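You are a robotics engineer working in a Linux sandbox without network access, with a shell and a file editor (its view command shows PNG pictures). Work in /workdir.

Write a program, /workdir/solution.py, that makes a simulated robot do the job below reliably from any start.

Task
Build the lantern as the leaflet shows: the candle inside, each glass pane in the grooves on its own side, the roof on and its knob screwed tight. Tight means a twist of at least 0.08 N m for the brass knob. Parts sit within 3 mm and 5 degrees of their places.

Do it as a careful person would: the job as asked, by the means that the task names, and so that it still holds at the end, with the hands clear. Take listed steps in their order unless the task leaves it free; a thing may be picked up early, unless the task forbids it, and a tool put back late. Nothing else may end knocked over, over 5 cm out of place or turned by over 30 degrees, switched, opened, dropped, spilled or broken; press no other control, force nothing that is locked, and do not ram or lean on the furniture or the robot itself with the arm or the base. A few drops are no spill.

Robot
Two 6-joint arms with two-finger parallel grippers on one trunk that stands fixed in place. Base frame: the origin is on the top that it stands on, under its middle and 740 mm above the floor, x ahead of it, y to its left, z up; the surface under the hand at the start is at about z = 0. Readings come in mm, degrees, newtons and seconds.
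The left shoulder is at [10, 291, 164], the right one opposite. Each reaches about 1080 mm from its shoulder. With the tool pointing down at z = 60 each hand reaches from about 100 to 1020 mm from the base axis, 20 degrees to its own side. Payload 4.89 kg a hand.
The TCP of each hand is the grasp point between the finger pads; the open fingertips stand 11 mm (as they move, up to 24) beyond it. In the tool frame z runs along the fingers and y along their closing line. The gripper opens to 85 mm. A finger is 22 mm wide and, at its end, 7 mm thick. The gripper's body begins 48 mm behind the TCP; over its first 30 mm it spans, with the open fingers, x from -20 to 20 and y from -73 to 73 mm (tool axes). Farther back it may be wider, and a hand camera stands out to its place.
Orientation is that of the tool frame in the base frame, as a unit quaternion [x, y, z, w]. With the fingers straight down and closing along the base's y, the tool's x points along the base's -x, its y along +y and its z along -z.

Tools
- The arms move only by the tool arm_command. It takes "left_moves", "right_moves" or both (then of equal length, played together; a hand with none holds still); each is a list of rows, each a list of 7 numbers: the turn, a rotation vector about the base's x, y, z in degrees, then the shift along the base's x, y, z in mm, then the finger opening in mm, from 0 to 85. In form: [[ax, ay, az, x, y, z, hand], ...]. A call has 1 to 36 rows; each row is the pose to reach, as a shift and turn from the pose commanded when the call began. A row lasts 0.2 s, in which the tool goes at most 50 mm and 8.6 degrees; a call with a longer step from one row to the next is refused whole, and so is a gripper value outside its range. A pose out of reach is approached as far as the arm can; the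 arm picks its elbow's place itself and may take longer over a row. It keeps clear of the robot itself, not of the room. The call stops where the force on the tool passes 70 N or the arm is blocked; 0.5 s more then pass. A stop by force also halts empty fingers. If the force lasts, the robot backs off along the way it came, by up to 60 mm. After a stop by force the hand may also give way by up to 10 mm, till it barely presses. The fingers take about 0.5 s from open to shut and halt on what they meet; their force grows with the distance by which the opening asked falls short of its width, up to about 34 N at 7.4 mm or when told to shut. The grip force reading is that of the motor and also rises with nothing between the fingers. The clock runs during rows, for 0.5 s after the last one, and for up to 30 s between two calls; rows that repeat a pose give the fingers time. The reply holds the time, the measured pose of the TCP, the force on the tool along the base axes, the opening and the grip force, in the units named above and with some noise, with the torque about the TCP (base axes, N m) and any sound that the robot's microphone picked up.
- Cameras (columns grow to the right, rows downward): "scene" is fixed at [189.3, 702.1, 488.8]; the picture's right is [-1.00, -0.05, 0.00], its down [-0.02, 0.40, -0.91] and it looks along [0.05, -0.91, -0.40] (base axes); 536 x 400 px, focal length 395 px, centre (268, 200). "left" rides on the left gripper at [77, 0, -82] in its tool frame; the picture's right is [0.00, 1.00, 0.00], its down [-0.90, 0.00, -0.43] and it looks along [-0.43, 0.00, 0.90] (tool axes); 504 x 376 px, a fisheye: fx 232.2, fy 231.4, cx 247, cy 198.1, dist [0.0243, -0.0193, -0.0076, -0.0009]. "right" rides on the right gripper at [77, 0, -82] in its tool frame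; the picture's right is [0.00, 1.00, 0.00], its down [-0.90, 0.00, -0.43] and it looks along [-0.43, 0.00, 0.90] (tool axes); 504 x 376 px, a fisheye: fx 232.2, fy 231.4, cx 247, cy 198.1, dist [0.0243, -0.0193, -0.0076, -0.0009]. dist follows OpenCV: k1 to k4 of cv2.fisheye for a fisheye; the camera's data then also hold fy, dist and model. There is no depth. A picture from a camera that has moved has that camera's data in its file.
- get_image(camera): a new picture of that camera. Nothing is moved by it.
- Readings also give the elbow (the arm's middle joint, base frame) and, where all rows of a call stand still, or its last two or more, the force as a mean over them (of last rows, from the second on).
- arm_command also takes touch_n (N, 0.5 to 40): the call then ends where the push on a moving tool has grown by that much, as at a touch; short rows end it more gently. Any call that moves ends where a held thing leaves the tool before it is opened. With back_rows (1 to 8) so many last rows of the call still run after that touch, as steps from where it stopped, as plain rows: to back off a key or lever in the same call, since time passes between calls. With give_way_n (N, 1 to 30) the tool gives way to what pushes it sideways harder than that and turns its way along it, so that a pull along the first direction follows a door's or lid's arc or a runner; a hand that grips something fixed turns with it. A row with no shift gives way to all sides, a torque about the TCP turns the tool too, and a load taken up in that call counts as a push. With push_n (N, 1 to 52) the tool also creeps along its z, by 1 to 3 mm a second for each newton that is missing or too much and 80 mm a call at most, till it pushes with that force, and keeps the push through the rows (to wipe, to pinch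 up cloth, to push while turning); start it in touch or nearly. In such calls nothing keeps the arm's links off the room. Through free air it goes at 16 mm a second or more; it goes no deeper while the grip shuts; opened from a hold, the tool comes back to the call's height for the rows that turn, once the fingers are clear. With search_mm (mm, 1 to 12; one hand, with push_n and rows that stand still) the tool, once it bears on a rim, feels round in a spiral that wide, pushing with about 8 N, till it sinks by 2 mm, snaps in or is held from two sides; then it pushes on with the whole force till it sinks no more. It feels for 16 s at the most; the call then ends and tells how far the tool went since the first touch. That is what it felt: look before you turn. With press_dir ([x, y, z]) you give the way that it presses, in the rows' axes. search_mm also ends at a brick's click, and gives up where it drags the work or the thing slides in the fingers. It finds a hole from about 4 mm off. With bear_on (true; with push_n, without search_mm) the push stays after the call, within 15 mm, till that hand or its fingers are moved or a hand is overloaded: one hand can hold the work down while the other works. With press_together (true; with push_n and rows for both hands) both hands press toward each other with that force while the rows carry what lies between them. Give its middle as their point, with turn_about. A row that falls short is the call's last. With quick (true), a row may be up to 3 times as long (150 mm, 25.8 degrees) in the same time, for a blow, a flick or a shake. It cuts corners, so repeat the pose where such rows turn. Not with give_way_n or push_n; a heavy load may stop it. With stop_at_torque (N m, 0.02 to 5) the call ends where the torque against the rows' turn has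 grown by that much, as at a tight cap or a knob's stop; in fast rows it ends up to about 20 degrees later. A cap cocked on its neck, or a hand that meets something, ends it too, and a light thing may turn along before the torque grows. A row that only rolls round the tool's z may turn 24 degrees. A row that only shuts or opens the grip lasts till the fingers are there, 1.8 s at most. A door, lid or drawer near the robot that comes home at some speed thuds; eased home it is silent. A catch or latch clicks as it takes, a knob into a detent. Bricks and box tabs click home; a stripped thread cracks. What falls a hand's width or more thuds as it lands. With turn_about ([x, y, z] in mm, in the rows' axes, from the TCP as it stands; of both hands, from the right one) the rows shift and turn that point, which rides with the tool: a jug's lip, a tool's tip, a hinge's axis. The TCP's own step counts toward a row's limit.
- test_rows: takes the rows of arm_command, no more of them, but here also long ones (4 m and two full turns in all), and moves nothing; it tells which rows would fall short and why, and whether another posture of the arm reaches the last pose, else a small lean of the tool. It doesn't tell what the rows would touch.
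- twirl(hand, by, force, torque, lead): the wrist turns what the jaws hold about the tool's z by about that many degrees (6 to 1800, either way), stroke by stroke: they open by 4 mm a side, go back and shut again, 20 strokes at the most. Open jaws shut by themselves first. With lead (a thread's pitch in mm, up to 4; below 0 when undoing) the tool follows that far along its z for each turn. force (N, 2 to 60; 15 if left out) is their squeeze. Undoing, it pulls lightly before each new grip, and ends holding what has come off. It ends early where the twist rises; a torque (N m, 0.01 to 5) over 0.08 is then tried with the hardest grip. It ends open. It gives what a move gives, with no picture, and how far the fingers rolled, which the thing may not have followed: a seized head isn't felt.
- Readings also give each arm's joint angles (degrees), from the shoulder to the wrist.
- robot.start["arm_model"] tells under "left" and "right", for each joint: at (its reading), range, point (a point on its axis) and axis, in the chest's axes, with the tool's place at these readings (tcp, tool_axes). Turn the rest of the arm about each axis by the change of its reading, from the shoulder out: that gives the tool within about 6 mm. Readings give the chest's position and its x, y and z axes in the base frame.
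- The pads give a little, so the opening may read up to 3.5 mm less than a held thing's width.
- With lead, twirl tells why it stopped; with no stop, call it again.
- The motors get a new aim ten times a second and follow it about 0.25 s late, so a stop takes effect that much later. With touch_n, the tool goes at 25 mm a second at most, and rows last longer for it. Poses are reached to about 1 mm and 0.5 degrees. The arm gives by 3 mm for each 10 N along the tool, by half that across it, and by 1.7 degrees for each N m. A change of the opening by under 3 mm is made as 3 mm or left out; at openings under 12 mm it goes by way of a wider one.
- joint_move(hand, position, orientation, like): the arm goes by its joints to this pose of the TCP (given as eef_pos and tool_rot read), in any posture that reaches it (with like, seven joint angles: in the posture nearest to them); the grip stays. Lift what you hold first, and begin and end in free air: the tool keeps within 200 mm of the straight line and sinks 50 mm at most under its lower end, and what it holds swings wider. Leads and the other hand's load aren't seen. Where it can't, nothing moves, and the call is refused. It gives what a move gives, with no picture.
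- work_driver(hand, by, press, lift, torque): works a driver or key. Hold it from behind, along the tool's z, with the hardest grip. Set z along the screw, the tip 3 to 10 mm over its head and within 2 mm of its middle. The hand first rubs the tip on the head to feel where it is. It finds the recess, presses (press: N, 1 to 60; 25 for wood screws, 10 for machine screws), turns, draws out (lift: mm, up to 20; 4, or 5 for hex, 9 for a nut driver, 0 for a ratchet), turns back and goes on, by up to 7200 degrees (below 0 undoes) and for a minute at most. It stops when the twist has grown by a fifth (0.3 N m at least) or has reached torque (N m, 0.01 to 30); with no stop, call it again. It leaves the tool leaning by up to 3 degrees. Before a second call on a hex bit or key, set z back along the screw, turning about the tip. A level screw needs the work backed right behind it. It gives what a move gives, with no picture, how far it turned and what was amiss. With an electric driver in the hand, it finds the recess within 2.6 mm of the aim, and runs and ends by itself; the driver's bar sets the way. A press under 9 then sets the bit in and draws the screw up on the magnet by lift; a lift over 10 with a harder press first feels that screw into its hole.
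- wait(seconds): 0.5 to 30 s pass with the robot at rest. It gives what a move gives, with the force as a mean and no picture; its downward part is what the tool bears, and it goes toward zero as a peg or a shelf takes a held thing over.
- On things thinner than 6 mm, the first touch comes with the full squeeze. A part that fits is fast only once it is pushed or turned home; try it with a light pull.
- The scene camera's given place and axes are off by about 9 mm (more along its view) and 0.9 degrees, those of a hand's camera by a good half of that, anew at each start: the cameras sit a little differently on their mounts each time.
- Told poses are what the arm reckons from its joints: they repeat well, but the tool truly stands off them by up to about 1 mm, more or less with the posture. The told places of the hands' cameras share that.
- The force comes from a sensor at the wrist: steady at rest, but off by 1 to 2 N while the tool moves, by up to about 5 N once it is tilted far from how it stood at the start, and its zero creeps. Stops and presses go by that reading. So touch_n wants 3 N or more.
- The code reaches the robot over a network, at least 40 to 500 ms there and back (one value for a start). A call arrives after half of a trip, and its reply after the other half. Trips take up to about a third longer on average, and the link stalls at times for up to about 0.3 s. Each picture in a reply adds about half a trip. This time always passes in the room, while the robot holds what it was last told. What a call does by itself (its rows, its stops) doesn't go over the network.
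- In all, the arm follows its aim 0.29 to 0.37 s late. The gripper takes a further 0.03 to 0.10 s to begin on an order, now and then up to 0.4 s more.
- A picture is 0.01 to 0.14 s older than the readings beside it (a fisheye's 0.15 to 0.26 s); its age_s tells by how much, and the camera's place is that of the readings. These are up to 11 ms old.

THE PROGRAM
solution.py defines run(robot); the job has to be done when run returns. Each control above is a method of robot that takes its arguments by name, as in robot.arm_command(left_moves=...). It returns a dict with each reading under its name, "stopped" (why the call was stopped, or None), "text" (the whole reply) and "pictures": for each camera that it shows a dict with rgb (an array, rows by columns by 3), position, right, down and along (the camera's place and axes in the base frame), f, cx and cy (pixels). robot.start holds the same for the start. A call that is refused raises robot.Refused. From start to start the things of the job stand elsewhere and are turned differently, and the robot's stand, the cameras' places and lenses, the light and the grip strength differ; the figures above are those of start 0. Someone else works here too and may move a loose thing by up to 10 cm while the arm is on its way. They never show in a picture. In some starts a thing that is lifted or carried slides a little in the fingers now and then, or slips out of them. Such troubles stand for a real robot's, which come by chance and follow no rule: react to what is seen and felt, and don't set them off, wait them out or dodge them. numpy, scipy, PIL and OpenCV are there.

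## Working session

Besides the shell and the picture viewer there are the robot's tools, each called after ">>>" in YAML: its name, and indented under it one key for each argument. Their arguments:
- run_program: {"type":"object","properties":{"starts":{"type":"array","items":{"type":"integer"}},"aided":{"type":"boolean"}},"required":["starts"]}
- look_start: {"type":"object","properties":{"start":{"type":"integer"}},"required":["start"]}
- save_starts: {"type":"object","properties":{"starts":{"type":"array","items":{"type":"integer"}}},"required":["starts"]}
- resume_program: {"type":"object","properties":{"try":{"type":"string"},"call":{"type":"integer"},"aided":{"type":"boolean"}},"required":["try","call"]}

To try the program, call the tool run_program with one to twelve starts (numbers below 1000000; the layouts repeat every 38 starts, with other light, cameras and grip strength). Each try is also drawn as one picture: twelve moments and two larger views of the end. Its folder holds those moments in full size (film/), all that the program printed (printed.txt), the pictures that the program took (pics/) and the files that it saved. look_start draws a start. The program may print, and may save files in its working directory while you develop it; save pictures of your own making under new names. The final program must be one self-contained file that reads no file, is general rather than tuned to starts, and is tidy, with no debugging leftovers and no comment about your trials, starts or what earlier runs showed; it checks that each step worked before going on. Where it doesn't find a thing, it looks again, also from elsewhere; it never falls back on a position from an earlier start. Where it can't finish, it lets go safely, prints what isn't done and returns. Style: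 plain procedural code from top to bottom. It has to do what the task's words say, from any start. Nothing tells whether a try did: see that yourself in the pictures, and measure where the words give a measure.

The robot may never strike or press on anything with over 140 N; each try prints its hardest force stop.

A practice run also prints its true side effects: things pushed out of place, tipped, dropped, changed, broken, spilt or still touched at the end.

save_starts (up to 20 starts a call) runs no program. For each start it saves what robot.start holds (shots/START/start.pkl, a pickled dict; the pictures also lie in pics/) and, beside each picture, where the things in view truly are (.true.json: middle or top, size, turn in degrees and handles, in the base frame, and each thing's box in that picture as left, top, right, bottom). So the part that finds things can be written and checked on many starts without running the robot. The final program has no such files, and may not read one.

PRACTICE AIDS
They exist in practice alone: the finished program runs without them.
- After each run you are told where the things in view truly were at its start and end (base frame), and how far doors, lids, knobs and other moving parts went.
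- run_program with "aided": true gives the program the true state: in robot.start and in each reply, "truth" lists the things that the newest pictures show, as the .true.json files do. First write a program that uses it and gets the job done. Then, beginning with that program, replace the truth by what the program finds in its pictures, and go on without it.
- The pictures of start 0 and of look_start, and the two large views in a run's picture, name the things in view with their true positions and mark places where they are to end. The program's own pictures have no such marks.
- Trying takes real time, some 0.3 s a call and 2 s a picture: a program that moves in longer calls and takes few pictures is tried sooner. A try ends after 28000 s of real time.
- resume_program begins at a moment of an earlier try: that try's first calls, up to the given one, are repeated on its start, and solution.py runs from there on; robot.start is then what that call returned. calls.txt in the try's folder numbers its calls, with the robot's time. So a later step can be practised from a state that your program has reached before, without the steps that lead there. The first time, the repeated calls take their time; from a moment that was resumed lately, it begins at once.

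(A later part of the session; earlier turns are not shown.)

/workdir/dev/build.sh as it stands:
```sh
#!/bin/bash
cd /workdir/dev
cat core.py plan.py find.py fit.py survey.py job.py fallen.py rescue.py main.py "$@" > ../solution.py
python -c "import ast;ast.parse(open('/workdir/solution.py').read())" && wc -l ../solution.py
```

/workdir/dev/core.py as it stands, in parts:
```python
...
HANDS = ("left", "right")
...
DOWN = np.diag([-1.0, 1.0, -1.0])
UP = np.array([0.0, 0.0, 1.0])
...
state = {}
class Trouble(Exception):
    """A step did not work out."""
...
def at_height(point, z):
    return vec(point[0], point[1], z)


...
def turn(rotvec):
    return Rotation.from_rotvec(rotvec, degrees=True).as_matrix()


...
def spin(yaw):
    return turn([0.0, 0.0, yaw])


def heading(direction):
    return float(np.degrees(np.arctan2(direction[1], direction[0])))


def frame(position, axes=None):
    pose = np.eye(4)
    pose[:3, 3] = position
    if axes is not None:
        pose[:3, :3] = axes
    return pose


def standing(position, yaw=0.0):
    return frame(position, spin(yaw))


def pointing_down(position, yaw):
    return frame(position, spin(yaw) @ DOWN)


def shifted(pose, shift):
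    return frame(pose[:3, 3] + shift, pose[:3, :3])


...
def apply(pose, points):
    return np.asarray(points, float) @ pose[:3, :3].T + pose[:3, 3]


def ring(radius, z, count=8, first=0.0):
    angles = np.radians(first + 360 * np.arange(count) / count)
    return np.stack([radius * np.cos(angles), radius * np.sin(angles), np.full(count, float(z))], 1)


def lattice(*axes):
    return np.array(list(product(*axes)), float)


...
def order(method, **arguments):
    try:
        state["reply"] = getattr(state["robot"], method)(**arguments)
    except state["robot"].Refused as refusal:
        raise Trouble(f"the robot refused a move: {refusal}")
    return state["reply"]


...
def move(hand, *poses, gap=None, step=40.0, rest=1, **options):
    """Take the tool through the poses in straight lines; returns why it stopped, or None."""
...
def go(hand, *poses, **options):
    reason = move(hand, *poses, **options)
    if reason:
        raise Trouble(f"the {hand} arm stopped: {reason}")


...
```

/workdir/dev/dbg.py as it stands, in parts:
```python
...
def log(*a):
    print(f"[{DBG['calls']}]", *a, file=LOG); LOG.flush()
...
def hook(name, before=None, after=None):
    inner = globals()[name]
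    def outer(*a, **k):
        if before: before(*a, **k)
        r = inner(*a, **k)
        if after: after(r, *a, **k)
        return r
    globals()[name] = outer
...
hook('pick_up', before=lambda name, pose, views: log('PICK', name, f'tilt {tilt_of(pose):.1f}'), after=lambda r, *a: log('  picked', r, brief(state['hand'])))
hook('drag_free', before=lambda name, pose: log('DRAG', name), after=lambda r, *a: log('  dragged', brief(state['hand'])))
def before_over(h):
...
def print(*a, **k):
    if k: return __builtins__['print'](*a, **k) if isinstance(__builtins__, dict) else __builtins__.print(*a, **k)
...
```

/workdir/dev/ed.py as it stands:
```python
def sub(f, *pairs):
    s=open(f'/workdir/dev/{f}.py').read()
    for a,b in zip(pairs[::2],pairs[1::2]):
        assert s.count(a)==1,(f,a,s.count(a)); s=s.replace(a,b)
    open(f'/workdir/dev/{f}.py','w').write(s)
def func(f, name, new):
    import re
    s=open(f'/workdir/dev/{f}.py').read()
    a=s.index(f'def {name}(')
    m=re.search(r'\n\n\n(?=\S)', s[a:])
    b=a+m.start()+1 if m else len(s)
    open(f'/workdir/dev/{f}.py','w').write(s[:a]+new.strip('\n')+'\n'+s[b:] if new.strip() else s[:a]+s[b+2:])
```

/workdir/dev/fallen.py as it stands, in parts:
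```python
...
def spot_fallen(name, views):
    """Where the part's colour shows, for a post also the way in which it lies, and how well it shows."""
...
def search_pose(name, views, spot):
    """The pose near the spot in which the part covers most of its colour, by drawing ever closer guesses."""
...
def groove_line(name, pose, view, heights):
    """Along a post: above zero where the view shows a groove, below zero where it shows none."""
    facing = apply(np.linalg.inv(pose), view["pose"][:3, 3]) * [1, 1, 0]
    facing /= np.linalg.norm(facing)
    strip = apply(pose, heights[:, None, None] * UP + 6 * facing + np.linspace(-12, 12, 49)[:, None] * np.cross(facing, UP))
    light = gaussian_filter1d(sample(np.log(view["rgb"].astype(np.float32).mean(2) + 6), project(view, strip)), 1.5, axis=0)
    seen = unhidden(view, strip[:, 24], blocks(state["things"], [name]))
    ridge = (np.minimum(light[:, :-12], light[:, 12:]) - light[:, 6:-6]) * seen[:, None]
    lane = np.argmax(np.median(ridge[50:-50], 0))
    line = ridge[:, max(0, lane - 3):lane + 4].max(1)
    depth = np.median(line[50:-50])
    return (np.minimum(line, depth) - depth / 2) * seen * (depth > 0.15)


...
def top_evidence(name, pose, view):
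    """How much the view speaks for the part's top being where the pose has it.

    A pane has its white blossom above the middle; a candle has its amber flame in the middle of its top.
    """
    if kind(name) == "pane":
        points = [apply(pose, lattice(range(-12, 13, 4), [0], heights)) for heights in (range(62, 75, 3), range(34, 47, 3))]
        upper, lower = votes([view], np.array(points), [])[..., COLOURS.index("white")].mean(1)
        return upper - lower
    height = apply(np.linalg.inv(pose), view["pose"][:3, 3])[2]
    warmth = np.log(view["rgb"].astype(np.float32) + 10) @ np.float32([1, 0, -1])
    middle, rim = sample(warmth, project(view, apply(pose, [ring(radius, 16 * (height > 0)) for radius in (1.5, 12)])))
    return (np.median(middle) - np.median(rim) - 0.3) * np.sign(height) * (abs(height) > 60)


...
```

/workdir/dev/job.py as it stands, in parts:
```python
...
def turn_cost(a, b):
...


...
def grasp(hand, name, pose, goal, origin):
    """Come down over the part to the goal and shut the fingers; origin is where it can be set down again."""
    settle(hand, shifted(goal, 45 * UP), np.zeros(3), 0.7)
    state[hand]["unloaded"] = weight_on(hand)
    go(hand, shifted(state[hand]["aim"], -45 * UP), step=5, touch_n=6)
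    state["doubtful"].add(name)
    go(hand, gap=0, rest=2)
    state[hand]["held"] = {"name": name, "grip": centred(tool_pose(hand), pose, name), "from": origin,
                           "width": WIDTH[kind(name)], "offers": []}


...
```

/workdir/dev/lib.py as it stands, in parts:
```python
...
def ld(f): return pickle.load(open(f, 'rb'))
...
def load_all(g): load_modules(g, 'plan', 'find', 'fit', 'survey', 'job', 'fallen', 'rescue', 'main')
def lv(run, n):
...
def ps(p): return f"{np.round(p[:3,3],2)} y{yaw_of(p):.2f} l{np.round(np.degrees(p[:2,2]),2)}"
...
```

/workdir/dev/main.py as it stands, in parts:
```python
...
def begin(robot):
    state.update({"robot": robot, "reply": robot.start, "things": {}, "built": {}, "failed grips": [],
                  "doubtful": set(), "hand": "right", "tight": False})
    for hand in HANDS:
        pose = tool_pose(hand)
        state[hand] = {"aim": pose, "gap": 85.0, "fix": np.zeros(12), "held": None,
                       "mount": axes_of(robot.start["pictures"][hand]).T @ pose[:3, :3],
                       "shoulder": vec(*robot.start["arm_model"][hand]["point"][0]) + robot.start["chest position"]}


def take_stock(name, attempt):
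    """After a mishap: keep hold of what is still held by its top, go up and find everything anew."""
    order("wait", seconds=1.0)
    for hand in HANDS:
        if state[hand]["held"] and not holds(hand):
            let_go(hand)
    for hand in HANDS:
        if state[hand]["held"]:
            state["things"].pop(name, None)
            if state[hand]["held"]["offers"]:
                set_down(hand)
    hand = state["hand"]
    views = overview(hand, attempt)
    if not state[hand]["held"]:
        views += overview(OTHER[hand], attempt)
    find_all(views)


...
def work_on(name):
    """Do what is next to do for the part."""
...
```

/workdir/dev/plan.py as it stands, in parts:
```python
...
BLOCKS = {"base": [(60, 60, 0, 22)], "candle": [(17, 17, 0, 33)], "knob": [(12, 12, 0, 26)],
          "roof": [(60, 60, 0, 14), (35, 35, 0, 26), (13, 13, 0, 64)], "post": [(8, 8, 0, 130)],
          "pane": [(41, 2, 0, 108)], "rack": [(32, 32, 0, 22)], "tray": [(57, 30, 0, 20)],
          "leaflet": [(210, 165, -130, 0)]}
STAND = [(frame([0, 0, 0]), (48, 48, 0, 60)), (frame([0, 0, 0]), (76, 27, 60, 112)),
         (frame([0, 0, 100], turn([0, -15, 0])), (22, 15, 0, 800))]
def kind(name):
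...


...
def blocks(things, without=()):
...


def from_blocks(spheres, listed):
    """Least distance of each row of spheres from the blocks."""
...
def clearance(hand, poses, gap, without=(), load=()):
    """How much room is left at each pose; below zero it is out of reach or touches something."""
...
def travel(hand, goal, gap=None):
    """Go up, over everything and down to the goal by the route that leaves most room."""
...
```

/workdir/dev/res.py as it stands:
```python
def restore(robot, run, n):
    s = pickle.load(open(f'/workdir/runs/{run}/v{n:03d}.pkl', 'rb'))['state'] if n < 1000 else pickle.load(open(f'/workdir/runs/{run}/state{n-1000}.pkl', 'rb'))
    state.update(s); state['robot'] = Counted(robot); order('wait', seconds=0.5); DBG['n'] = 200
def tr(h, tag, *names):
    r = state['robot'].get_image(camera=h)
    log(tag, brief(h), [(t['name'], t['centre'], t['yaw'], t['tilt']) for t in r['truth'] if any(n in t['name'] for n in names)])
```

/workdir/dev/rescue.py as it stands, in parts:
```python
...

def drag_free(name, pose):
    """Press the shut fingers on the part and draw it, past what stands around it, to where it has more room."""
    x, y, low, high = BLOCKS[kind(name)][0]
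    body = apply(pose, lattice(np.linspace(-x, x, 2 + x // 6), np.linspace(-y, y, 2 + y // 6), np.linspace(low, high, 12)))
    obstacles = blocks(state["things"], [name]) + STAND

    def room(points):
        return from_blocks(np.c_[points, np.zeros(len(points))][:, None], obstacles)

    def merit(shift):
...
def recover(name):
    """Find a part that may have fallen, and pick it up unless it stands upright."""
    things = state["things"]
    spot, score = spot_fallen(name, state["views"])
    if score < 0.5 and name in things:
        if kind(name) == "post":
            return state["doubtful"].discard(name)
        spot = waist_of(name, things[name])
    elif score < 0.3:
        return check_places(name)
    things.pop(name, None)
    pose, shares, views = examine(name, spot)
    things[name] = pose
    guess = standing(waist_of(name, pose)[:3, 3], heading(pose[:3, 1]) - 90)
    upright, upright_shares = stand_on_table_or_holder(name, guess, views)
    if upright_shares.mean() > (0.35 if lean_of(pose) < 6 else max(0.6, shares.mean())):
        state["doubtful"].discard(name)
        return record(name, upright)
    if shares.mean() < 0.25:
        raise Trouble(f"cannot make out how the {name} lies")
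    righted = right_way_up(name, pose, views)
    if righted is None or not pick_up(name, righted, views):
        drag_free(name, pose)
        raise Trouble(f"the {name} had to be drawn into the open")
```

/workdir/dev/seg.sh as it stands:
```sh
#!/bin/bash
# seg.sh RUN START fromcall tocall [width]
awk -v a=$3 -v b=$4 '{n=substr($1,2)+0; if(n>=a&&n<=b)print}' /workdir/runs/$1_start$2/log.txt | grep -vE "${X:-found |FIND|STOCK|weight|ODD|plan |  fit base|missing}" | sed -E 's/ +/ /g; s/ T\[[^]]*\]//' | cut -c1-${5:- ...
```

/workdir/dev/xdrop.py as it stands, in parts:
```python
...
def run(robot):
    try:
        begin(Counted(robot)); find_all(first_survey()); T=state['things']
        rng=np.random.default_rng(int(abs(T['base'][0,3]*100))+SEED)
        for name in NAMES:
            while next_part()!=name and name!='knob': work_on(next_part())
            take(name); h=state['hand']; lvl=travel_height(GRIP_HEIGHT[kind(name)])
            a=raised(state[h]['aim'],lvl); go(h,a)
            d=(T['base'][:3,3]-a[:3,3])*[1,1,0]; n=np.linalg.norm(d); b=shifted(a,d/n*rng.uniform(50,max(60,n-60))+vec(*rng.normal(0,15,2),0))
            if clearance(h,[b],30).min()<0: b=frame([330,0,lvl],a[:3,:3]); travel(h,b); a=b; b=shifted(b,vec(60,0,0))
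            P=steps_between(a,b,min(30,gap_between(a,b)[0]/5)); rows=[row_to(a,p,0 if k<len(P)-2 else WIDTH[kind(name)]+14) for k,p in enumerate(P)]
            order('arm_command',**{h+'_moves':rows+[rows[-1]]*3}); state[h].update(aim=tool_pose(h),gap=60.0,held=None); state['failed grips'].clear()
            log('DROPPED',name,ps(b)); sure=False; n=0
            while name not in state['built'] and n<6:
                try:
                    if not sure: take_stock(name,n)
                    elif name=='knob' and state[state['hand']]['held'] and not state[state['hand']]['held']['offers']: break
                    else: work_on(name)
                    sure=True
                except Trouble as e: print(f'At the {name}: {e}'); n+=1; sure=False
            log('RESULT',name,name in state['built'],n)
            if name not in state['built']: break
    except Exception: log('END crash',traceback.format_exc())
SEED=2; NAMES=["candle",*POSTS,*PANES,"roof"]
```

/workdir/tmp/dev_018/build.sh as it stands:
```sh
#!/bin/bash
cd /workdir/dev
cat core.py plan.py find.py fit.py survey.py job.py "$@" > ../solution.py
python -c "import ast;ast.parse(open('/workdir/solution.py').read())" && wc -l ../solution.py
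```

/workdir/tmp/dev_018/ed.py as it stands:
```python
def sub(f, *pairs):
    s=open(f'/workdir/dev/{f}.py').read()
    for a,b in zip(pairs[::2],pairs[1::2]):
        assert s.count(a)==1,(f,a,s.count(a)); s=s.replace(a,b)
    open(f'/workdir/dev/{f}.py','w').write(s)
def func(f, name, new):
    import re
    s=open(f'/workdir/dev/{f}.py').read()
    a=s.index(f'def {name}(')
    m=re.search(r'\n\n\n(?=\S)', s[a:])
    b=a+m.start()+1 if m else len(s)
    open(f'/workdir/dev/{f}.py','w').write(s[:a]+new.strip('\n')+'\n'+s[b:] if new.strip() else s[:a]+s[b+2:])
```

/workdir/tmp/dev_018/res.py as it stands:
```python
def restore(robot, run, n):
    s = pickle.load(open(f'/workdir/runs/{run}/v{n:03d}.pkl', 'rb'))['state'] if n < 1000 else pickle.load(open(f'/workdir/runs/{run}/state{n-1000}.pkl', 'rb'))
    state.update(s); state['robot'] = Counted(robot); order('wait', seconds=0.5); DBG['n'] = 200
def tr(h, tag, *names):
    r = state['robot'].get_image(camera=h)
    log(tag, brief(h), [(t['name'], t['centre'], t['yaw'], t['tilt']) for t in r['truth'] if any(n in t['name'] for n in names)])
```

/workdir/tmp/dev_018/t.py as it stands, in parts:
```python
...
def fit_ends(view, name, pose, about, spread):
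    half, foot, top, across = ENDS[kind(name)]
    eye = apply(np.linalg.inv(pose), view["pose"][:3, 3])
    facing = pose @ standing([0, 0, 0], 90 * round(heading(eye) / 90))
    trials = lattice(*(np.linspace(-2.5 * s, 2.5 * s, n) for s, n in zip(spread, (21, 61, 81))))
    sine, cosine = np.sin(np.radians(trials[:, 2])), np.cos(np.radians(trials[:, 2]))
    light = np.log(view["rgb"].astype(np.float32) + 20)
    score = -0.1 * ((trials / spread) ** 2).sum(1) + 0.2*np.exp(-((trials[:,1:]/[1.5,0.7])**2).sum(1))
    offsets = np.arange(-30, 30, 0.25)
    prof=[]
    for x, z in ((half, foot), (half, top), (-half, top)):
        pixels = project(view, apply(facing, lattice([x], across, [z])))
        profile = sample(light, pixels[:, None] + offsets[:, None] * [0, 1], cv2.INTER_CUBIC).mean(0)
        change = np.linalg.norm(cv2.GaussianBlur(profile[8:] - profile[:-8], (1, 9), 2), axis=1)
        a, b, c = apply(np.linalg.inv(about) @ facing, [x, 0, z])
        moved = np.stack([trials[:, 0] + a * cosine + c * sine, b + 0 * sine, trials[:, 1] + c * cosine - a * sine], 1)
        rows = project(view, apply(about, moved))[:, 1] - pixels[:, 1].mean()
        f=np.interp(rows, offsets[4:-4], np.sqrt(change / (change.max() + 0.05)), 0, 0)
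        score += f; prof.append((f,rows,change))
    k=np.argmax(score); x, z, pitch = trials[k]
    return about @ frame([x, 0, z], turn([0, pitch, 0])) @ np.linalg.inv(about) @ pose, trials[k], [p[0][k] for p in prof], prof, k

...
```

```bash
cd /workdir/dev; cat > tmp_edit.py <<'E'
from ed import *
sub('fallen', '''    height = apply(np.linalg.inv(pose), view["pose"][:3, 3])[2]
''', '''    eye = apply(np.linalg.inv(pose), view["pose"][:3, 3])
    facing = np.round(eye[2] / np.linalg.norm(eye))
''', '16 * (height > 0)', '16 * (facing > 0)', '* np.sign(height) * (abs(height) > 60)', '* facing')
E
python tmp_edit.py; cat > t7.py <<'E'
from lib import *
import re,time
load_all(globals())
for run in ('035_start22','035_start26','035_start31','033_start31','033_start22'):
    L=open(f'/workdir/runs/{run}/log.txt').read()
    for m in list(re.finditer(r'FIND \[([^]]*)\]\n(?:.*(?:found|missing).*\n)*\[(\d+)\] SPOT (post \d) (.*)',L))[:4]:
        views=[lv(run,int(i)) for i in m[1].split(',')]
        state.update(ld(f'/workdir/runs/{run}/state{m[2]}.pkl'))
        T={tuple(t['centre']):t['tilt'] for v in views for t in v['truth'] if t['name']=='grooved post' and t['tilt']>20}
        t=time.time(); p,s=spot_fallen(m[3],views); print(run,m[2],m[3] in state['things'],m[4][-4:],'->',np.round(p[:3,3]),round(s,2),T,round(time.time()-t,1))
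E
python t7.py
```

```text
035_start22 232 True 0.34 -> [ 428. -140.   30.] 0.71 {(429.0, -140.0, 28.0): 109} 23.6
035_start22 349 False 0.37 -> [ 432. -140.   30.] 0.77 {(429.0, -140.0, 28.0): 109} 23.5
035_start22 515 True 0.07 -> [352. 140.  30.] 0.26 {} 21.4
035_start22 601 True 0.09 -> [352. 140.  30.] 0.3 {} 22.4
035_start26 247 False 0.21 -> [364. -32.  38.] 0.88 {(367.0, -32.0, 30.0): 90} 23.6
035_start26 287 False 0.25 -> [364. -32.  38.] 0.87 {(367.0, -32.0, 30.0): 90} 22.5
035_start26 329 False 0.24 -> [364. -32.  38.] 0.88 {(367.0, -32.0, 30.0): 90} 22.4
035_start26 371 True 0.23 -> [364. -32.  38.] 0.87 {(367.0, -32.0, 30.0): 90} 21.6
035_start31 226 False 0.86 -> [ 316. -164.   14.] 0.86 {(318.0, -169.0, 8.0): 90} 23.4
035_start31 320 False 0.84 -> [ 320. -168.   14.] 0.84 {(319.0, -168.0, 8.0): 90} 27.0
035_start31 457 False 0.91 -> [272.  36.  14.] 0.91 {(275.0, 32.0, 8.0): 90} 26.2
035_start31 533 False 0.91 -> [272.  36.  14.] 0.91 {(275.0, 32.0, 8.0): 90} 26.2
033_start31 158 True 0.19 -> [576. 100.  30.] 0.26 {} 27.2
033_start31 230 False 0.70 -> [292. 164.  30.] 0.77 {(299.0, 164.0, 20.0): 101} 25.9
033_start31 356 True 0.15 -> [524.  44.  30.] 0.23 {} 26.4
033_start31 441 False 0.79 -> [344.   0.  14.] 0.79 {(345.0, 1.0, 8.0): 90} 24.4
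033_start22 157 True 0.09 -> [352. 140.  30.] 0.29 {} 25.5
033_start22 249 True 0.10 -> [352. 140.  30.] 0.26 {} 26.5
033_start22 393 True 0.85 -> [ 236. -244.   14.] 0.85 {(237.0, -242.0, 8.0): 90} 27.3
```

```bash
cd /workdir/dev; cat > tmp_edit.py <<'E'
from ed import *
func('rescue', 'drag_free', '''
def pushes_along(body, shift):
    """Poses of the shut fingers behind a body, on the table or on a low support, and how far they go to shift it."""
    way, middle = shift / np.linalg.norm(shift), body.mean(0)
    across = np.cross(UP, way)
    for aside in (0, 24, -24):
        lane = body[np.abs((body - middle) @ across - aside) < 9]
        if len(lane):
            rear = lane[np.argmin(lane @ way)]
            for back, floor, yaw in lattice((15, 26), (0, 22) if rear[2] > 21 else (0,), range(0, 360, 45)):
                place = middle + aside * across + ((rear - middle) @ way - back) * way
                yield pointing_down(at_height(place, floor + 28), heading(way) + yaw), shift + (back - 10) * way, abs(aside)


def push_free(name, pose):
    """Push the part with the shut fingers, past what stands around it, to where it has more room."""
    x, y, low, high = BLOCKS[kind(name)][0]
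    body = apply(pose, lattice(np.linspace(-x, x, 2 + x // 6), np.linspace(-y, y, 2 + y // 6), np.linspace(low, high, 12)))
    obstacles = blocks(state["things"], [name]) + STAND

    def room(points):
        return from_blocks(np.c_[points, np.zeros(len(points))][:, None], obstacles)

    def merit(shift):
        rubbing = sum(np.maximum(np.minimum(room(body), 5) - room(body + t * shift), 0).mean() for t in (0.1, 0.3, 0.6, 1))
        return np.minimum(room((body + shift) * [1, 1, 0] + 5 * UP), 35).mean() - 15 * rubbing

    ways = []
    for shift in sorted(np.r_[ring(50, 0, 24), ring(25, 0, 12)], key=merit)[-12:]:
        pushes, worth = list(pushes_along(body, shift)), merit(shift)
        down = [shifted(start, rise * UP) for start, _, _ in pushes for rise in (0, 25, 60, 130)]
        along = [shifted(start, t * push) for start, push, _ in pushes for t in (0.35, 0.7, 1)]
        for hand in HANDS:
            spaces = np.minimum(clearance(hand, down, 0).reshape(-1, 4).min(1), clearance(hand, along, 0, [name]).reshape(-1, 3).min(1))
            ways += [(worth + 0.5 * min(space, 6) - 0.1 * aside - turn_cost(start, state[hand]["aim"]), hand, start, push)
                     for space, (start, push, aside) in zip(spaces, pushes) if space > 1]
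    if not ways:
        raise Trouble(f"no arm can get at the {name}")
    _, hand, start, push = max(ways, key=lambda way: way[0])
    state["hand"] = hand
    travel(hand, shifted(start, 40 * UP), gap=0)
    if move(hand, shifted(start, -8 * UP), step=3, touch_n=3.5):
        go(hand, shifted(state[hand]["aim"], 0.8 * UP))
    move(hand, shifted(state[hand]["aim"], push), step=4, touch_n=8)
    go(hand, shifted(state[hand]["aim"], -0.1 * push), shifted(state[hand]["aim"], 50 * UP - 0.1 * push), step=10)
''')
sub('rescue', 'drag_free(name, pose)\n', 'push_free(name, pose)\n', 'had to be drawn into', 'had to be pushed into', 'elif score < 0.3:', 'elif score < 0.38:')
sub('dbg', "hook('drag_free',", "hook('push_free',")
sub('job', '    state["doubtful"].add(name)\n', '    state["handled"].add(name)\n')
sub('main', '"doubtful": set(), ', '"handled": set(), "doubtful": set(), ', '''    order("wait", seconds=1.0)
''', '''    order("wait", seconds=1.0)
    state["doubtful"] = state["handled"] & {name}
''')
sub('res', "state.update(s); ", "state.update({'handled': set(s['doubtful']), **s}); ")
E
python tmp_edit.py; cat > y.py <<'E'
def finish(name, n=0, sure=False):
    while name not in state['built'] and n<6:
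        try:
            if not sure: take_stock(name,n)
            else: work_on(name)
            sure=True
        except Trouble as e: print(f'At the {name}: {e}'); n+=1; sure=False
    log('RESULT',name,name in state['built'],n)
def run(robot):
    try:
        restore(robot,'035_start22',170); finish('red')
    except Exception: log('END crash',traceback.format_exc())
E
./build.sh dbg.py res.py y.py
```

```text
1868 ../solution.py
```

>>> resume_program:
  try: "035_start22"
  call: 857
  aided: true

```text
start 22: the program ran to its end; ended at 2612 s after 304 calls; force stops 0; side effects: none; picture: runs/037_start22/film.png
truly, at the start (base frame, mm): lantern base middle [197.0, 63.0, 15.0], turned 173.0 degrees; grooved post middle [387.0, -119.0, 71.0], turned 99.0 degrees; grooved post middle [395.0, -166.0, 71.0], turned -171.0 degrees; grooved post middle [403.0, -213.0, 71.0], turned 99.0 degrees; grooved post middle [410.0, -261.0, 71.0], turned -171.0 degrees; battery candle middle [384.0, 13.0, 17.0], turned -100.0 degrees; glass pane middle [262.0, 214.0, 60.0], turned -74.0 degrees; glass pane middle [349.0, 253.0, 60.0], turned -91.0 degrees; glass pane middle [231.0, 323.0, 60.0], turned -74.0 degrees; glass pane middle [351.0, 139.0, 60.0], turned -91.0 degrees; copper roof middle [217.0, -110.0, 32.0], turned -171.0 degrees; brass knob middle [485.0, 245.0, 13.0], turned 125.0 degrees; lantern leaflet middle [611.0, -10.0, 133.0], turned -92.0 degrees; post holder middle [399.0, -190.0, 11.0], turned -81.0 degrees; pane holder middle [350.0, 196.0, 10.0], turned -91.0 degrees; pane holder middle [245.0, 268.0, 10.0], turned -74.0 degrees
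truly, at the end (base frame, mm): lantern base middle [194.0, 61.0, 15.0], turned 175.0 degrees; grooved post middle [235.0, 13.0, 69.0], turned 86.0 degrees; grooved post middle [242.0, 102.0, 69.0], turned 175.0 degrees; grooved post middle [152.0, 110.0, 69.0], turned -95.0 degrees; grooved post middle [145.0, 20.0, 69.0], turned -5.0 degrees; battery candle middle [194.0, 62.0, 39.0], turned -40.0 degrees; glass pane middle [197.0, 164.0, 15.0], turned -59.0 degrees; glass pane middle [349.0, 253.0, 60.0], turned -91.0 degrees; glass pane middle [234.0, 326.0, 60.0], turned -70.0 degrees; glass pane middle [351.0, 139.0, 60.0], turned -91.0 degrees; copper roof middle [217.0, -110.0, 32.0], turned -171.0 degrees; brass knob middle [485.0, 245.0, 13.0], turned 125.0 degrees; pane holder middle [350.0, 196.0, 10.0], turned -91.0 degrees; pane holder middle [254.0, 272.0, 10.0], turned -70.0 degrees; post holder middle [398.0, -188.0, 11.0], turned -80.0 degrees; lantern leaflet middle [611.0, -10.0, 133.0], turned -92.0 degrees
```

```bash
cd /workdir; grep -E "PRINT|RESULT|DRAG|dragged|STOP arm|crash|Error|  top|PICK|HAND|ODD|peck" runs/037_start22/log.txt | sed -E "s/'size[^]]*\], //; s/'name': 'glass pane', //; s/ T\[[^]]*\]//" | cut -c1-130 | uniq -f1 | head -30
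```

```text
[18]   ODD {'centre': [194.0, 165.0, 15.0], 'yaw': -58.0, 'tilt': 83, 'foot_top_z': [0.0, 29.0]}
[50]   top [0.86 0.86 0.86]
[50] PICK red tilt 83.9
[50] DRAG red
[50] PRINT At the red: no arm can get at the red
[67]   ODD {'centre': [194.0, 165.0, 15.0], 'yaw': -58.0, 'tilt': 83, 'foot_top_z': [0.0, 29.0]}
[99]   top [0.86 0.86 0.86]
[99] PICK red tilt 83.6
[99] DRAG red
[99] PRINT At the red: no arm can get at the red
[116]   ODD {'centre': [194.0, 165.0, 15.0], 'yaw': -58.0, 'tilt': 83, 'foot_top_z': [0.0, 29.0]}
[148]   top [0.86 0.86 0.86]
[148] PICK red tilt 84.1
[148] DRAG red
[148] PRINT At the red: no arm can get at the red
[165]   ODD {'centre': [194.0, 165.0, 15.0], 'yaw': -58.0, 'tilt': 83, 'foot_top_z': [0.0, 29.0]}
[197]   top [0.86 0.86 0.86]
[197] PICK red tilt 83.9
[197] DRAG red
[197] PRINT At the red: no arm can get at the red
[214]   ODD {'centre': [194.0, 165.0, 15.0], 'yaw': -58.0, 'tilt': 83, 'foot_top_z': [0.0, 29.0]}
[246]   top [0.86 0.86 0.86]
[246] PICK red tilt 83.0
[254] PRINT At the red: the red is not between the fingers
[272]   ODD {'centre': [197.0, 164.0, 15.0], 'yaw': -59.0, 'tilt': 83, 'foot_top_z': [0.0, 29.0]}
[304]   top [-0.86 -0.86 -0.78]
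[304] PICK red tilt 83.4
[304] DRAG red
[304] PRINT At the red: no arm can get at the red
[304] RESULT red False 6
```

```bash
cd /workdir/dev; ./seg.sh 037 22 246 254 | grep -v search; cat > tmp_edit.py <<'E'
from ed import *
func('rescue', 'pushes_along', '''
def pushes_along(body, shift):
    """Poses of the shut fingers behind a body, on the table or on a low support; each with its stroke and a cost."""
    way, middle = shift / np.linalg.norm(shift), body.mean(0)
    across = np.cross(UP, way)
    for aside in (0, 24, -24):
        lane = body[np.abs((body - middle) @ across - aside) < 9]
        if len(lane):
            rear = lane[np.argmin(lane @ way)]
            for back, floor, yaw in lattice((15, 26), (0, 22) if rear[2] > 21 else (0,), range(0, 360, 45)):
                tips = at_height(middle + aside * across + ((rear - middle) @ way - back) * way, floor + 4)
                for lean, toward in ((0, 0), (26, 0), (26, 55), (26, -55)):
                    pose = frame(tips + 0.15 * lean * UP, turn(lean * spin(toward) @ across) @ spin(heading(way) + yaw) @ DOWN)
                    yield pose @ frame(-24 * UP), shift + (back - 10) * way, 0.1 * (abs(aside) + lean)
''')
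sub('rescue', '''        down = [shifted(start, rise * UP) for start, _, _ in pushes for rise in (0, 25, 60, 130)]
''', '''        down = [shifted(start @ frame(-min(rise, 45) * UP), max(0, rise - 45) * UP) for start, _, _ in pushes for rise in (0, 20, 45, 130)]
''', '- 0.1 * aside - turn_cost', '- cost - turn_cost', '(start, push, aside) in', '(start, push, cost) in',
'''    travel(hand, shifted(start, 40 * UP), gap=0)
    if move(hand, shifted(start, -8 * UP), step=3, touch_n=3.5):
''', '''    travel(hand, start @ frame(-45 * UP), gap=0)
    if move(hand, start, shifted(start, -9 * UP), step=3, touch_n=3.5):
''', '[-12:]', '[-8:]')
E
python tmp_edit.py; cat > t4.py <<'E'
from lib import *
import re,ast,time
load_all(globals())
views=[lv('035_start22',i) for i in (168,169,170)]
state['things'].pop('red',None)
p=search_pose('red',views,standing([194,166,14])); state['things']['red']=p
def travel(h,p,gap=None): print(h,ps(p))
def move(h,*p,**k): print(ps(p[-1]),k); state[h]['aim']=p[-1]
def go(*a,**k): pass
t=time.time(); push_free('red',p); print(time.time()-t)
E
python t4.py
```

```text
[246] fit red v[253, 254, 255] s3 q[0.73 0.77 0.89] d[ 0.19 -1.03 -0.5 ] r[ 0.07 0.37 -2.14] [241.28 192.08 6.82] y-58.37 l[-48.85 -29.11] | err [ 1.2 -0.4 -1.6] yaw -0.4 tilt
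[246] top [0.86 0.86 0.86]
[246] PICK red tilt 83.0
[250] fit red v[256] s2 q[0.73] d[1.6 0.05 0.57] r[-0.02 0.32 0. ] [241.62 190.42 6.94] y-58.89 l[-48.68 -29.39] | err [ 1.7 -2.3 -1.5] yaw -0.9 tilt 83
[254] PRINT At the red: the red is not between the fingers
right [218.54 141.84  91.92] y137.82 l[ -4.36 -24.74]
[215.11 122.42  42.47] y137.82 l[ -4.36 -24.74] {'step': 3, 'touch_n': 3.5}
[176.22 161.31  42.47] y137.82 l[ -4.36 -24.74] {'step': 4, 'touch_n': 8}
6.9401044845581055
```

```bash
cd /workdir/dev; ./build.sh dbg.py res.py y.py; cat > rsum.sh <<'E'
#!/bin/bash
for d in /workdir/runs/$1_start*; do echo "== $(basename $d)"; grep -E "${P:-PRINT|RESULT|DRAG|STOP arm|crash|Error|PICK|ODD}" $d/log.txt | sed -E "s/'size[^]]*\], //; s/'name': //; s/, 'foot_top.*//; s/ T\[[^]]*\]//; s/PRINT At the //; s/'//g" | cut -c1-${W:-110} | uniq -f1 | head -${2:-30}; done
E
chmod +x rsum.sh
```

```text
1870 ../solution.py
```

>>> resume_program:
  try: "035_start22"
  call: 857
  aided: true

```text
start 22: the program ran to its end; ended at 2434 s after 221 calls; force stops 0; side effects: none; picture: runs/038_start22/film.png
truly, at the start (base frame, mm): lantern base middle [197.0, 63.0, 15.0], turned 173.0 degrees; grooved post middle [387.0, -119.0, 71.0], turned 99.0 degrees; grooved post middle [395.0, -166.0, 71.0], turned -171.0 degrees; grooved post middle [403.0, -213.0, 71.0], turned 99.0 degrees; grooved post middle [410.0, -261.0, 71.0], turned -171.0 degrees; battery candle middle [384.0, 13.0, 17.0], turned -100.0 degrees; glass pane middle [262.0, 214.0, 60.0], turned -74.0 degrees; glass pane middle [349.0, 253.0, 60.0], turned -91.0 degrees; glass pane middle [231.0, 323.0, 60.0], turned -74.0 degrees; glass pane middle [351.0, 139.0, 60.0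], turned -91.0 degrees; copper roof middle [217.0, -110.0, 32.0], turned -171.0 degrees; brass knob middle [485.0, 245.0, 13.0], turned 125.0 degrees; lantern leaflet middle [611.0, -10.0, 133.0], turned -92.0 degrees; post holder middle [399.0, -190.0, 11.0], turned -81.0 degrees; pane holder middle [350.0, 196.0, 10.0], turned -91.0 degrees; pane holder middle [245.0, 268.0, 10.0], turned -74.0 degrees
truly, at the end (base frame, mm): lantern base middle [194.0, 61.0, 15.0], turned 175.0 degrees; grooved post middle [235.0, 11.0, 69.0], turned 85.0 degrees; grooved post middle [243.0, 102.0, 69.0], turned 176.0 degrees; grooved post middle [153.0, 110.0, 69.0], turned -95.0 degrees; grooved post middle [145.0, 20.0, 69.0], turned -5.0 degrees; battery candle middle [194.0, 62.0, 39.0], turned -41.0 degrees; glass pane middle [239.0, 57.0, 76.0], turned 85.0 degrees; glass pane middle [349.0, 253.0, 60.0], turned -91.0 degrees; glass pane middle [234.0, 326.0, 60.0], turned -70.0 degrees; glass pane middle [351.0, 139.0, 60.0], turned -91.0 degrees; copper roof middle [217.0, -110.0, 32.0], turned -171.0 degrees; brass knob middle [485.0, 245.0, 13.0], turned 125.0 degrees; pane holder middle [350.0, 196.0, 10.0], turned -91.0 degrees; pane holder middle [254.0, 272.0, 10.0], turned -70.0 degrees; post holder middle [398.0, -188.0, 11.0], turned -80.0 degrees; lantern leaflet middle [611.0, -10.0, 133.0], turned -92.0 degrees
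```

```bash
cd /workdir; dev/rsum.sh 038
```

```text
== 038_start22
[18]   ODD {glass pane, centre: [194.0, 165.0, 15.0], yaw: -58.0, tilt: 83
[50] PICK red tilt 83.8
[50] DRAG red
[58] red: the red had to be pushed into the open
[75]   ODD {glass pane, centre: [191.0, 180.0, 13.0], yaw: -64.0, tilt: 85
[107] PICK red tilt 84.4
[107] DRAG red
[113] red: the red had to be pushed into the open
[130]   ODD {glass pane, centre: [162.0, 213.0, 2.0], yaw: -52.0, tilt: 90
[170] PICK red tilt 90.1
[221] RESULT red True 2
```

```bash
cd /workdir/dev; cat > tmp_edit.py <<'E'
from ed import *
sub('main', 'if state[hand]["held"]["offers"]:', 'if state[hand]["held"]["offers"] or attempt % 3 == 2:',
 '''    """After a mishap: keep hold of what is still held by its top, go up and find everything anew."""''',
 '''    """After a mishap: go up and find everything anew. A part that is still held by its top is kept for two more tries."""''')
sub('xdrop', 'rng.uniform(50,max(60,n-60))', 'rng.uniform(50,max(60,n-20))', 'SEED=2', 'SEED=3', "            if name not in state['built']: break\n", "            if name not in state['built']: break\n")
E
python tmp_edit.py; ./build.sh dbg.py xdrop.py
```

```text
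1878 ../solution.py
```

>>> run_program:
  starts: [3,12,26,31]
  aided: true

```text
start 3: the program ran to its end; ended at 2112 s after 1126 calls; force stops 0; side effects: lantern red is still touched; picture: runs/039_start3/film.png
truly, at the start (base frame, mm): lantern base middle [216.0, 68.0, 15.0], turned 129.0 degrees; grooved post middle [397.0, -56.0, 71.0], turned 101.0 degrees; grooved post middle [406.0, -103.0, 71.0], turned -169.0 degrees; grooved post middle [415.0, -150.0, 71.0], turned 101.0 degrees; grooved post middle [425.0, -197.0, 71.0], turned -169.0 degrees; battery candle middle [442.0, 117.0, 17.0], turned 39.0 degrees; glass pane middle [277.0, 265.0, 60.0], turned -67.0 degrees; glass pane middle [412.0, 351.0, 60.0], turned -102.0 degrees; glass pane middle [232.0, 369.0, 60.0], turned -67.0 degrees; glass pane middle [390.0, 239.0, 60.0], turned -102.0 degrees; copper roof middle [248.0, -169.0, 32.0], turned -97.0 degrees; brass knob middle [360.0, 114.0, 13.0], turned -32.0 degrees; lantern leaflet middle [634.0, -38.0, 133.0], turned -80.0 degrees; post holder middle [411.0, -126.0, 11.0], turned -79.0 degrees; pane holder middle [401.0, 295.0, 10.0], turned -102.0 degrees
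truly, at the end (base frame, mm): lantern base middle [216.0, 68.0, 15.0], turned 129.0 degrees; grooved post middle [153.0, 75.0, 69.0], turned -51.0 degrees; grooved post middle [209.0, 5.0, 69.0], turned 39.0 degrees; grooved post middle [222.0, 131.0, 69.0], turned -141.0 degrees; grooved post middle [279.0, 61.0, 69.0], turned 129.0 degrees; battery candle middle [216.0, 68.0, 39.0], turned 18.0 degrees; glass pane middle [324.0, 70.0, 297.0], turned 76.0 degrees; glass pane middle [412.0, 351.0, 60.0], turned -102.0 degrees; glass pane middle [234.0, 370.0, 60.0], turned -66.0 degrees; glass pane middle [390.0, 239.0, 60.0], turned -102.0 degrees; copper roof middle [248.0, -169.0, 32.0], turned -97.0 degrees; brass knob middle [360.0, 114.0, 13.0], turned -32.0 degrees; post holder middle [411.0, -125.0, 11.0], turned -79.0 degrees; pane holder middle [401.0, 295.0, 10.0], turned -102.0 degrees; pane holder middle [255.0, 317.0, 10.0], turned -66.0 degrees; lantern leaflet middle [634.0, -38.0, 133.0], turned -80.0 degrees

start 12: the program ran to its end; ended at 3026 s after 1509 calls; force stops 1, the hardest at 70 N; side effects: lantern red was dropped, not set down; lantern green was dropped, not set down; lantern yellow was dropped, not set down; picture: runs/039_start12/film.png
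truly, at the start (base frame, mm): lantern base middle [188.0, -64.0, 15.0], turned -82.0 degrees; grooved post middle [438.0, -78.0, 71.0], turned 76.0 degrees; grooved post middle [427.0, -124.0, 71.0], turned 166.0 degrees; grooved post middle [416.0, -171.0, 71.0], turned 76.0 degrees; grooved post middle [405.0, -218.0, 71.0], turned 166.0 degrees; battery candle middle [114.0, -190.0, 17.0], turned -109.0 degrees; glass pane middle [234.0, 167.0, 60.0], turned -65.0 degrees; glass pane middle [389.0, 178.0, 60.0], turned -73.0 degrees; glass pane middle [185.0, 270.0, 60.0], turned -65.0 degrees; glass pane middle [425.0, 70.0, 60.0], turned -73.0 degrees; copper roof middle [272.0, -325.0, 32.0], turned 102.0 degrees; brass knob middle [85.0, -127.0, 13.0], turned -151.0 degrees; post holder middle [421.0, -148.0, 11.0], turned -104.0 degrees; lantern leaflet middle [637.0, 47.0, 133.0], turned -101.0 degrees; pane holder middle [407.0, 124.0, 10.0], turned -73.0 degrees
truly, at the end (base frame, mm): lantern base middle [187.0, -64.0, 15.0], turned -82.0 degrees; grooved post middle [149.0, -115.0, 69.0], turned 8.0 degrees; grooved post middle [225.0, -13.0, 69.0], turned -172.0 degrees; grooved post middle [238.0, -102.0, 69.0], turned 98.0 degrees; grooved post middle [136.0, -26.0, 69.0], turned -82.0 degrees; battery candle middle [187.0, -64.0, 39.0], turned 42.0 degrees; glass pane middle [194.0, -108.0, 76.0], turned 8.0 degrees; glass pane middle [231.0, -57.0, 76.0], turned -82.0 degrees; glass pane middle [180.0, 70.0, 40.0], turned 92.0 degrees; glass pane middle [425.0, 70.0, 60.0], turned -73.0 degrees; copper roof middle [272.0, -325.0, 32.0], turned 102.0 degrees; brass knob middle [85.0, -127.0, 13.0], turned -151.0 degrees; pane holder middle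 [213.0, 220.0, 10.0], turned -64.0 degrees; pane holder middle [406.0, 124.0, 10.0], turned -73.0 degrees; post holder middle [421.0, -148.0, 11.0], turned -103.0 degrees

start 26: the program ran to its end; ended at 1537 s after 810 calls; force stops 0; side effects: none; picture: runs/039_start26/film.png
truly, at the start (base frame, mm): lantern base middle [326.0, -20.0, 15.0], turned -165.0 degrees; grooved post middle [381.0, -143.0, 71.0], turned 99.0 degrees; grooved post middle [388.0, -191.0, 71.0], turned -171.0 degrees; grooved post middle [396.0, -238.0, 71.0], turned 99.0 degrees; grooved post middle [404.0, -285.0, 71.0], turned -171.0 degrees; battery candle middle [264.0, -141.0, 17.0], turned -93.0 degrees; glass pane middle [145.0, 193.0, 60.0], turned -114.0 degrees; glass pane middle [332.0, 307.0, 60.0], turned -103.0 degrees; glass pane middle [191.0, 297.0, 60.0], turned -114.0 degrees; glass pane middle [309.0, 195.0, 60.0], turned -103.0 degrees; copper roof middle [142.0, -8.0, 32.0], turned 95.0 degrees; brass knob middle [564.0, -196.0, 13.0], turned -9.0 degrees; lantern leaflet middle [611.0, 62.0, 133.0], turned -77.0 degrees; pane holder middle [320.0, 251.0, 10.0], turned -103.0 degrees; post holder middle [392.0, -214.0, 11.0], turned -81.0 degrees
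truly, at the end (base frame, mm): lantern base middle [326.0, -20.0, 15.0], turned -165.0 degrees; grooved post middle [294.0, -75.0, 69.0], turned 15.0 degrees; grooved post middle [358.0, 35.0, 69.0], turned -165.0 degrees; grooved post middle [271.0, 12.0, 69.0], turned -76.0 degrees; grooved post middle [297.0, -40.0, 87.0], turned -178.0 degrees; battery candle middle [325.0, -20.0, 39.0], turned -50.0 degrees; glass pane middle [145.0, 193.0, 60.0], turned -114.0 degrees; glass pane middle [332.0, 307.0, 60.0], turned -103.0 degrees; glass pane middle [191.0, 297.0, 60.0], turned -114.0 degrees; glass pane middle [309.0, 195.0, 60.0], turned -103.0 degrees; copper roof middle [142.0, -8.0, 32.0], turned 95.0 degrees; brass knob middle [564.0, -196.0, 13.0], turned -9.0 degrees; lantern leaflet middle [611.0, 62.0, 133.0], turned -77.0 degrees; post holder middle [392.0, -214.0, 11.0], turned -80.0 degrees; pane holder middle [320.0, 251.0, 10.0], turned -103.0 degrees

start 31: the program ran to its end; ended at 1567 s after 925 calls; force stops 0; side effects: lantern post2 is still touched; lantern red is still touched; lantern post1 does not stay where it was left; picture: runs/039_start31/film.png
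truly, at the start (base frame, mm): lantern base middle [180.0, 137.0, 15.0], turned 170.0 degrees; grooved post middle [370.0, -81.0, 71.0], turned 106.0 degrees; grooved post middle [382.0, -127.0, 71.0], turned -164.0 degrees; grooved post middle [395.0, -173.0, 71.0], turned 106.0 degrees; grooved post middle [408.0, -220.0, 71.0], turned -164.0 degrees; battery candle middle [251.0, -18.0, 17.0], turned -118.0 degrees; glass pane middle [248.0, 314.0, 60.0], turned -89.0 degrees; glass pane middle [382.0, 392.0, 60.0], turned -112.0 degrees; glass pane middle [246.0, 428.0, 60.0], turned -89.0 degrees; glass pane middle [341.0, 285.0, 60.0], turned -112.0 degrees; copper roof middle [169.0, -218.0, 32.0], turned 24.0 degrees; brass knob middle [370.0, 193.0, 13.0], turned -44.0 degrees; pane holder middle [362.0, 338.0, 10.0], turned -112.0 degrees; lantern leaflet middle [626.0, 25.0, 133.0], turned -102.0 degrees; pane holder middle [246.0, 371.0, 10.0], turned -89.0 degrees; post holder middle [389.0, -150.0, 11.0], turned -74.0 degrees
truly, at the end (base frame, mm): lantern base middle [220.0, 305.0, 39.0], turned -169.0 degrees; grooved post middle [234.0, 348.0, 109.0], turned -169.0 degrees; grooved post middle [152.0, 332.0, 79.0], turned -77.0 degrees; grooved post middle [254.0, 261.0, 101.0], turned -77.0 degrees; grooved post middle [127.0, 144.0, 8.0], turned -71.0 degrees; battery candle middle [212.0, 301.0, 61.0], turned 91.0 degrees; glass pane middle [194.0, 271.0, 86.0], turned 119.0 degrees; glass pane middle [382.0, 392.0, 60.0], turned -112.0 degrees; glass pane middle [250.0, 430.0, 60.0], turned -87.0 degrees; glass pane middle [341.0, 285.0, 60.0], turned -112.0 degrees; copper roof middle [169.0, -219.0, 32.0], turned 24.0 degrees; brass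 knob middle [370.0, 193.0, 13.0], turned -44.0 degrees; pane holder middle [254.0, 373.0, 10.0], turned -87.0 degrees; pane holder middle [362.0, 338.0, 10.0], turned -112.0 degrees
```

```bash
cd /workdir; P="PRINT|RESULT|STOP arm|crash|Error|PICK" dev/rsum.sh 039 24
```

```text
== 039_start12
[140] PICK candle tilt 136.3
[148] candle: the candle had to be pushed into the open
[205] PICK candle tilt 138.4
[257] RESULT candle True 1
[343] RESULT post 1 True 0
[435] RESULT post 2 True 0
[537] RESULT post 3 True 0
[624] RESULT post 4 True 0
[700] PICK red tilt 89.5
[754] RESULT red True 0
[827] PICK yellow tilt 90.3
[835] yellow: the yellow had to be pushed into the open
[890] PICK yellow tilt 89.9
[898] yellow: the yellow had to be pushed into the open
[953] PICK yellow tilt 89.7
[964] STOP arm_command stopped in row 14 (left hand): the held thing left the tool; the commanded pose is now 
[964] yellow: the left arm stopped: stopped in row 14 (left hand): the held thing left the tool; the commanded
[1022] PICK yellow tilt 89.5
[1038] STOP arm_command stopped in row 19 (left hand): the held thing left the tool; the commanded pose is now
[1038] yellow: the left arm stopped: stopped in row 19 (left hand): the held thing left the tool; the commande
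[1096] PICK yellow tilt 89.1
[1151] RESULT yellow True 4
[1224] PICK green tilt 90.8
[1230] green: the green had to be pushed into the open
== 039_start26
[142] PICK candle tilt 1.3
[178] RESULT candle True 0
[253] PICK post 1 tilt 90.0
[317] RESULT post 1 True 0
[388] PICK post 2 tilt 90.3
[444] RESULT post 2 True 0
[519] PICK post 3 tilt 90.3
[566] RESULT post 3 True 0
[625] post 4: the post 4 is not where it was
[660] post 4: the post 4 is not to be seen
[738] post 4: the post 4 is not where it was
[773] post 4: the post 4 is not to be seen
[810] RESULT post 4 False 6
== 039_start3
[173] RESULT candle True 0
[244] post 1: the right arm stopped: stopped in row 6 (right hand): the force on the tool changed by as much a
[290] post 1: the left arm stopped: stopped in row 6 (left hand): the force on the tool changed by as much as 
[358] RESULT post 1 True 2
[450] RESULT post 2 True 0
[525] PICK post 3 tilt 90.2
[590] RESULT post 3 True 0
[663] PICK post 4 tilt 89.6
[713] RESULT post 4 True 0
[766] red: the red is not to be seen
[823] PICK red tilt 23.3
[831] red: the red had to be pushed into the open
[888] PICK red tilt 78.4
[898] red: the right arm stopped: it fell short
[960] PICK red tilt 77.7
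[976] red: the right arm stopped: it fell short
[1038] PICK red tilt 78.1
[1054] red: the right arm stopped: it fell short
[1116] PICK red tilt 90.2
[1126] red: the right arm stopped: it fell short
[1126] RESULT red False 6
== 039_start31
[179] RESULT candle True 0
[264] RESULT post 1 True 0
[337] PICK post 2 tilt 90.1
[395] RESULT post 2 True 0
[468] PICK post 3 tilt 90.1
[574] RESULT post 3 True 0
[647] PICK post 4 tilt 90.3
[679] STOP arm_command stopped in row 11 (right hand): the held thing left the tool; the commanded pose is now
[679] post 4: the right arm stopped: stopped in row 11 (right hand): the held thing left the tool; the command
[754] RESULT post 4 True 1
[815] PICK red tilt 89.0
[863] red: the base is not where it was
[907] red: the left arm stopped: it fell short
[922] red: the base is not where it was
[925] red: the left arm stopped: it fell short
[925] RESULT red False 6
```

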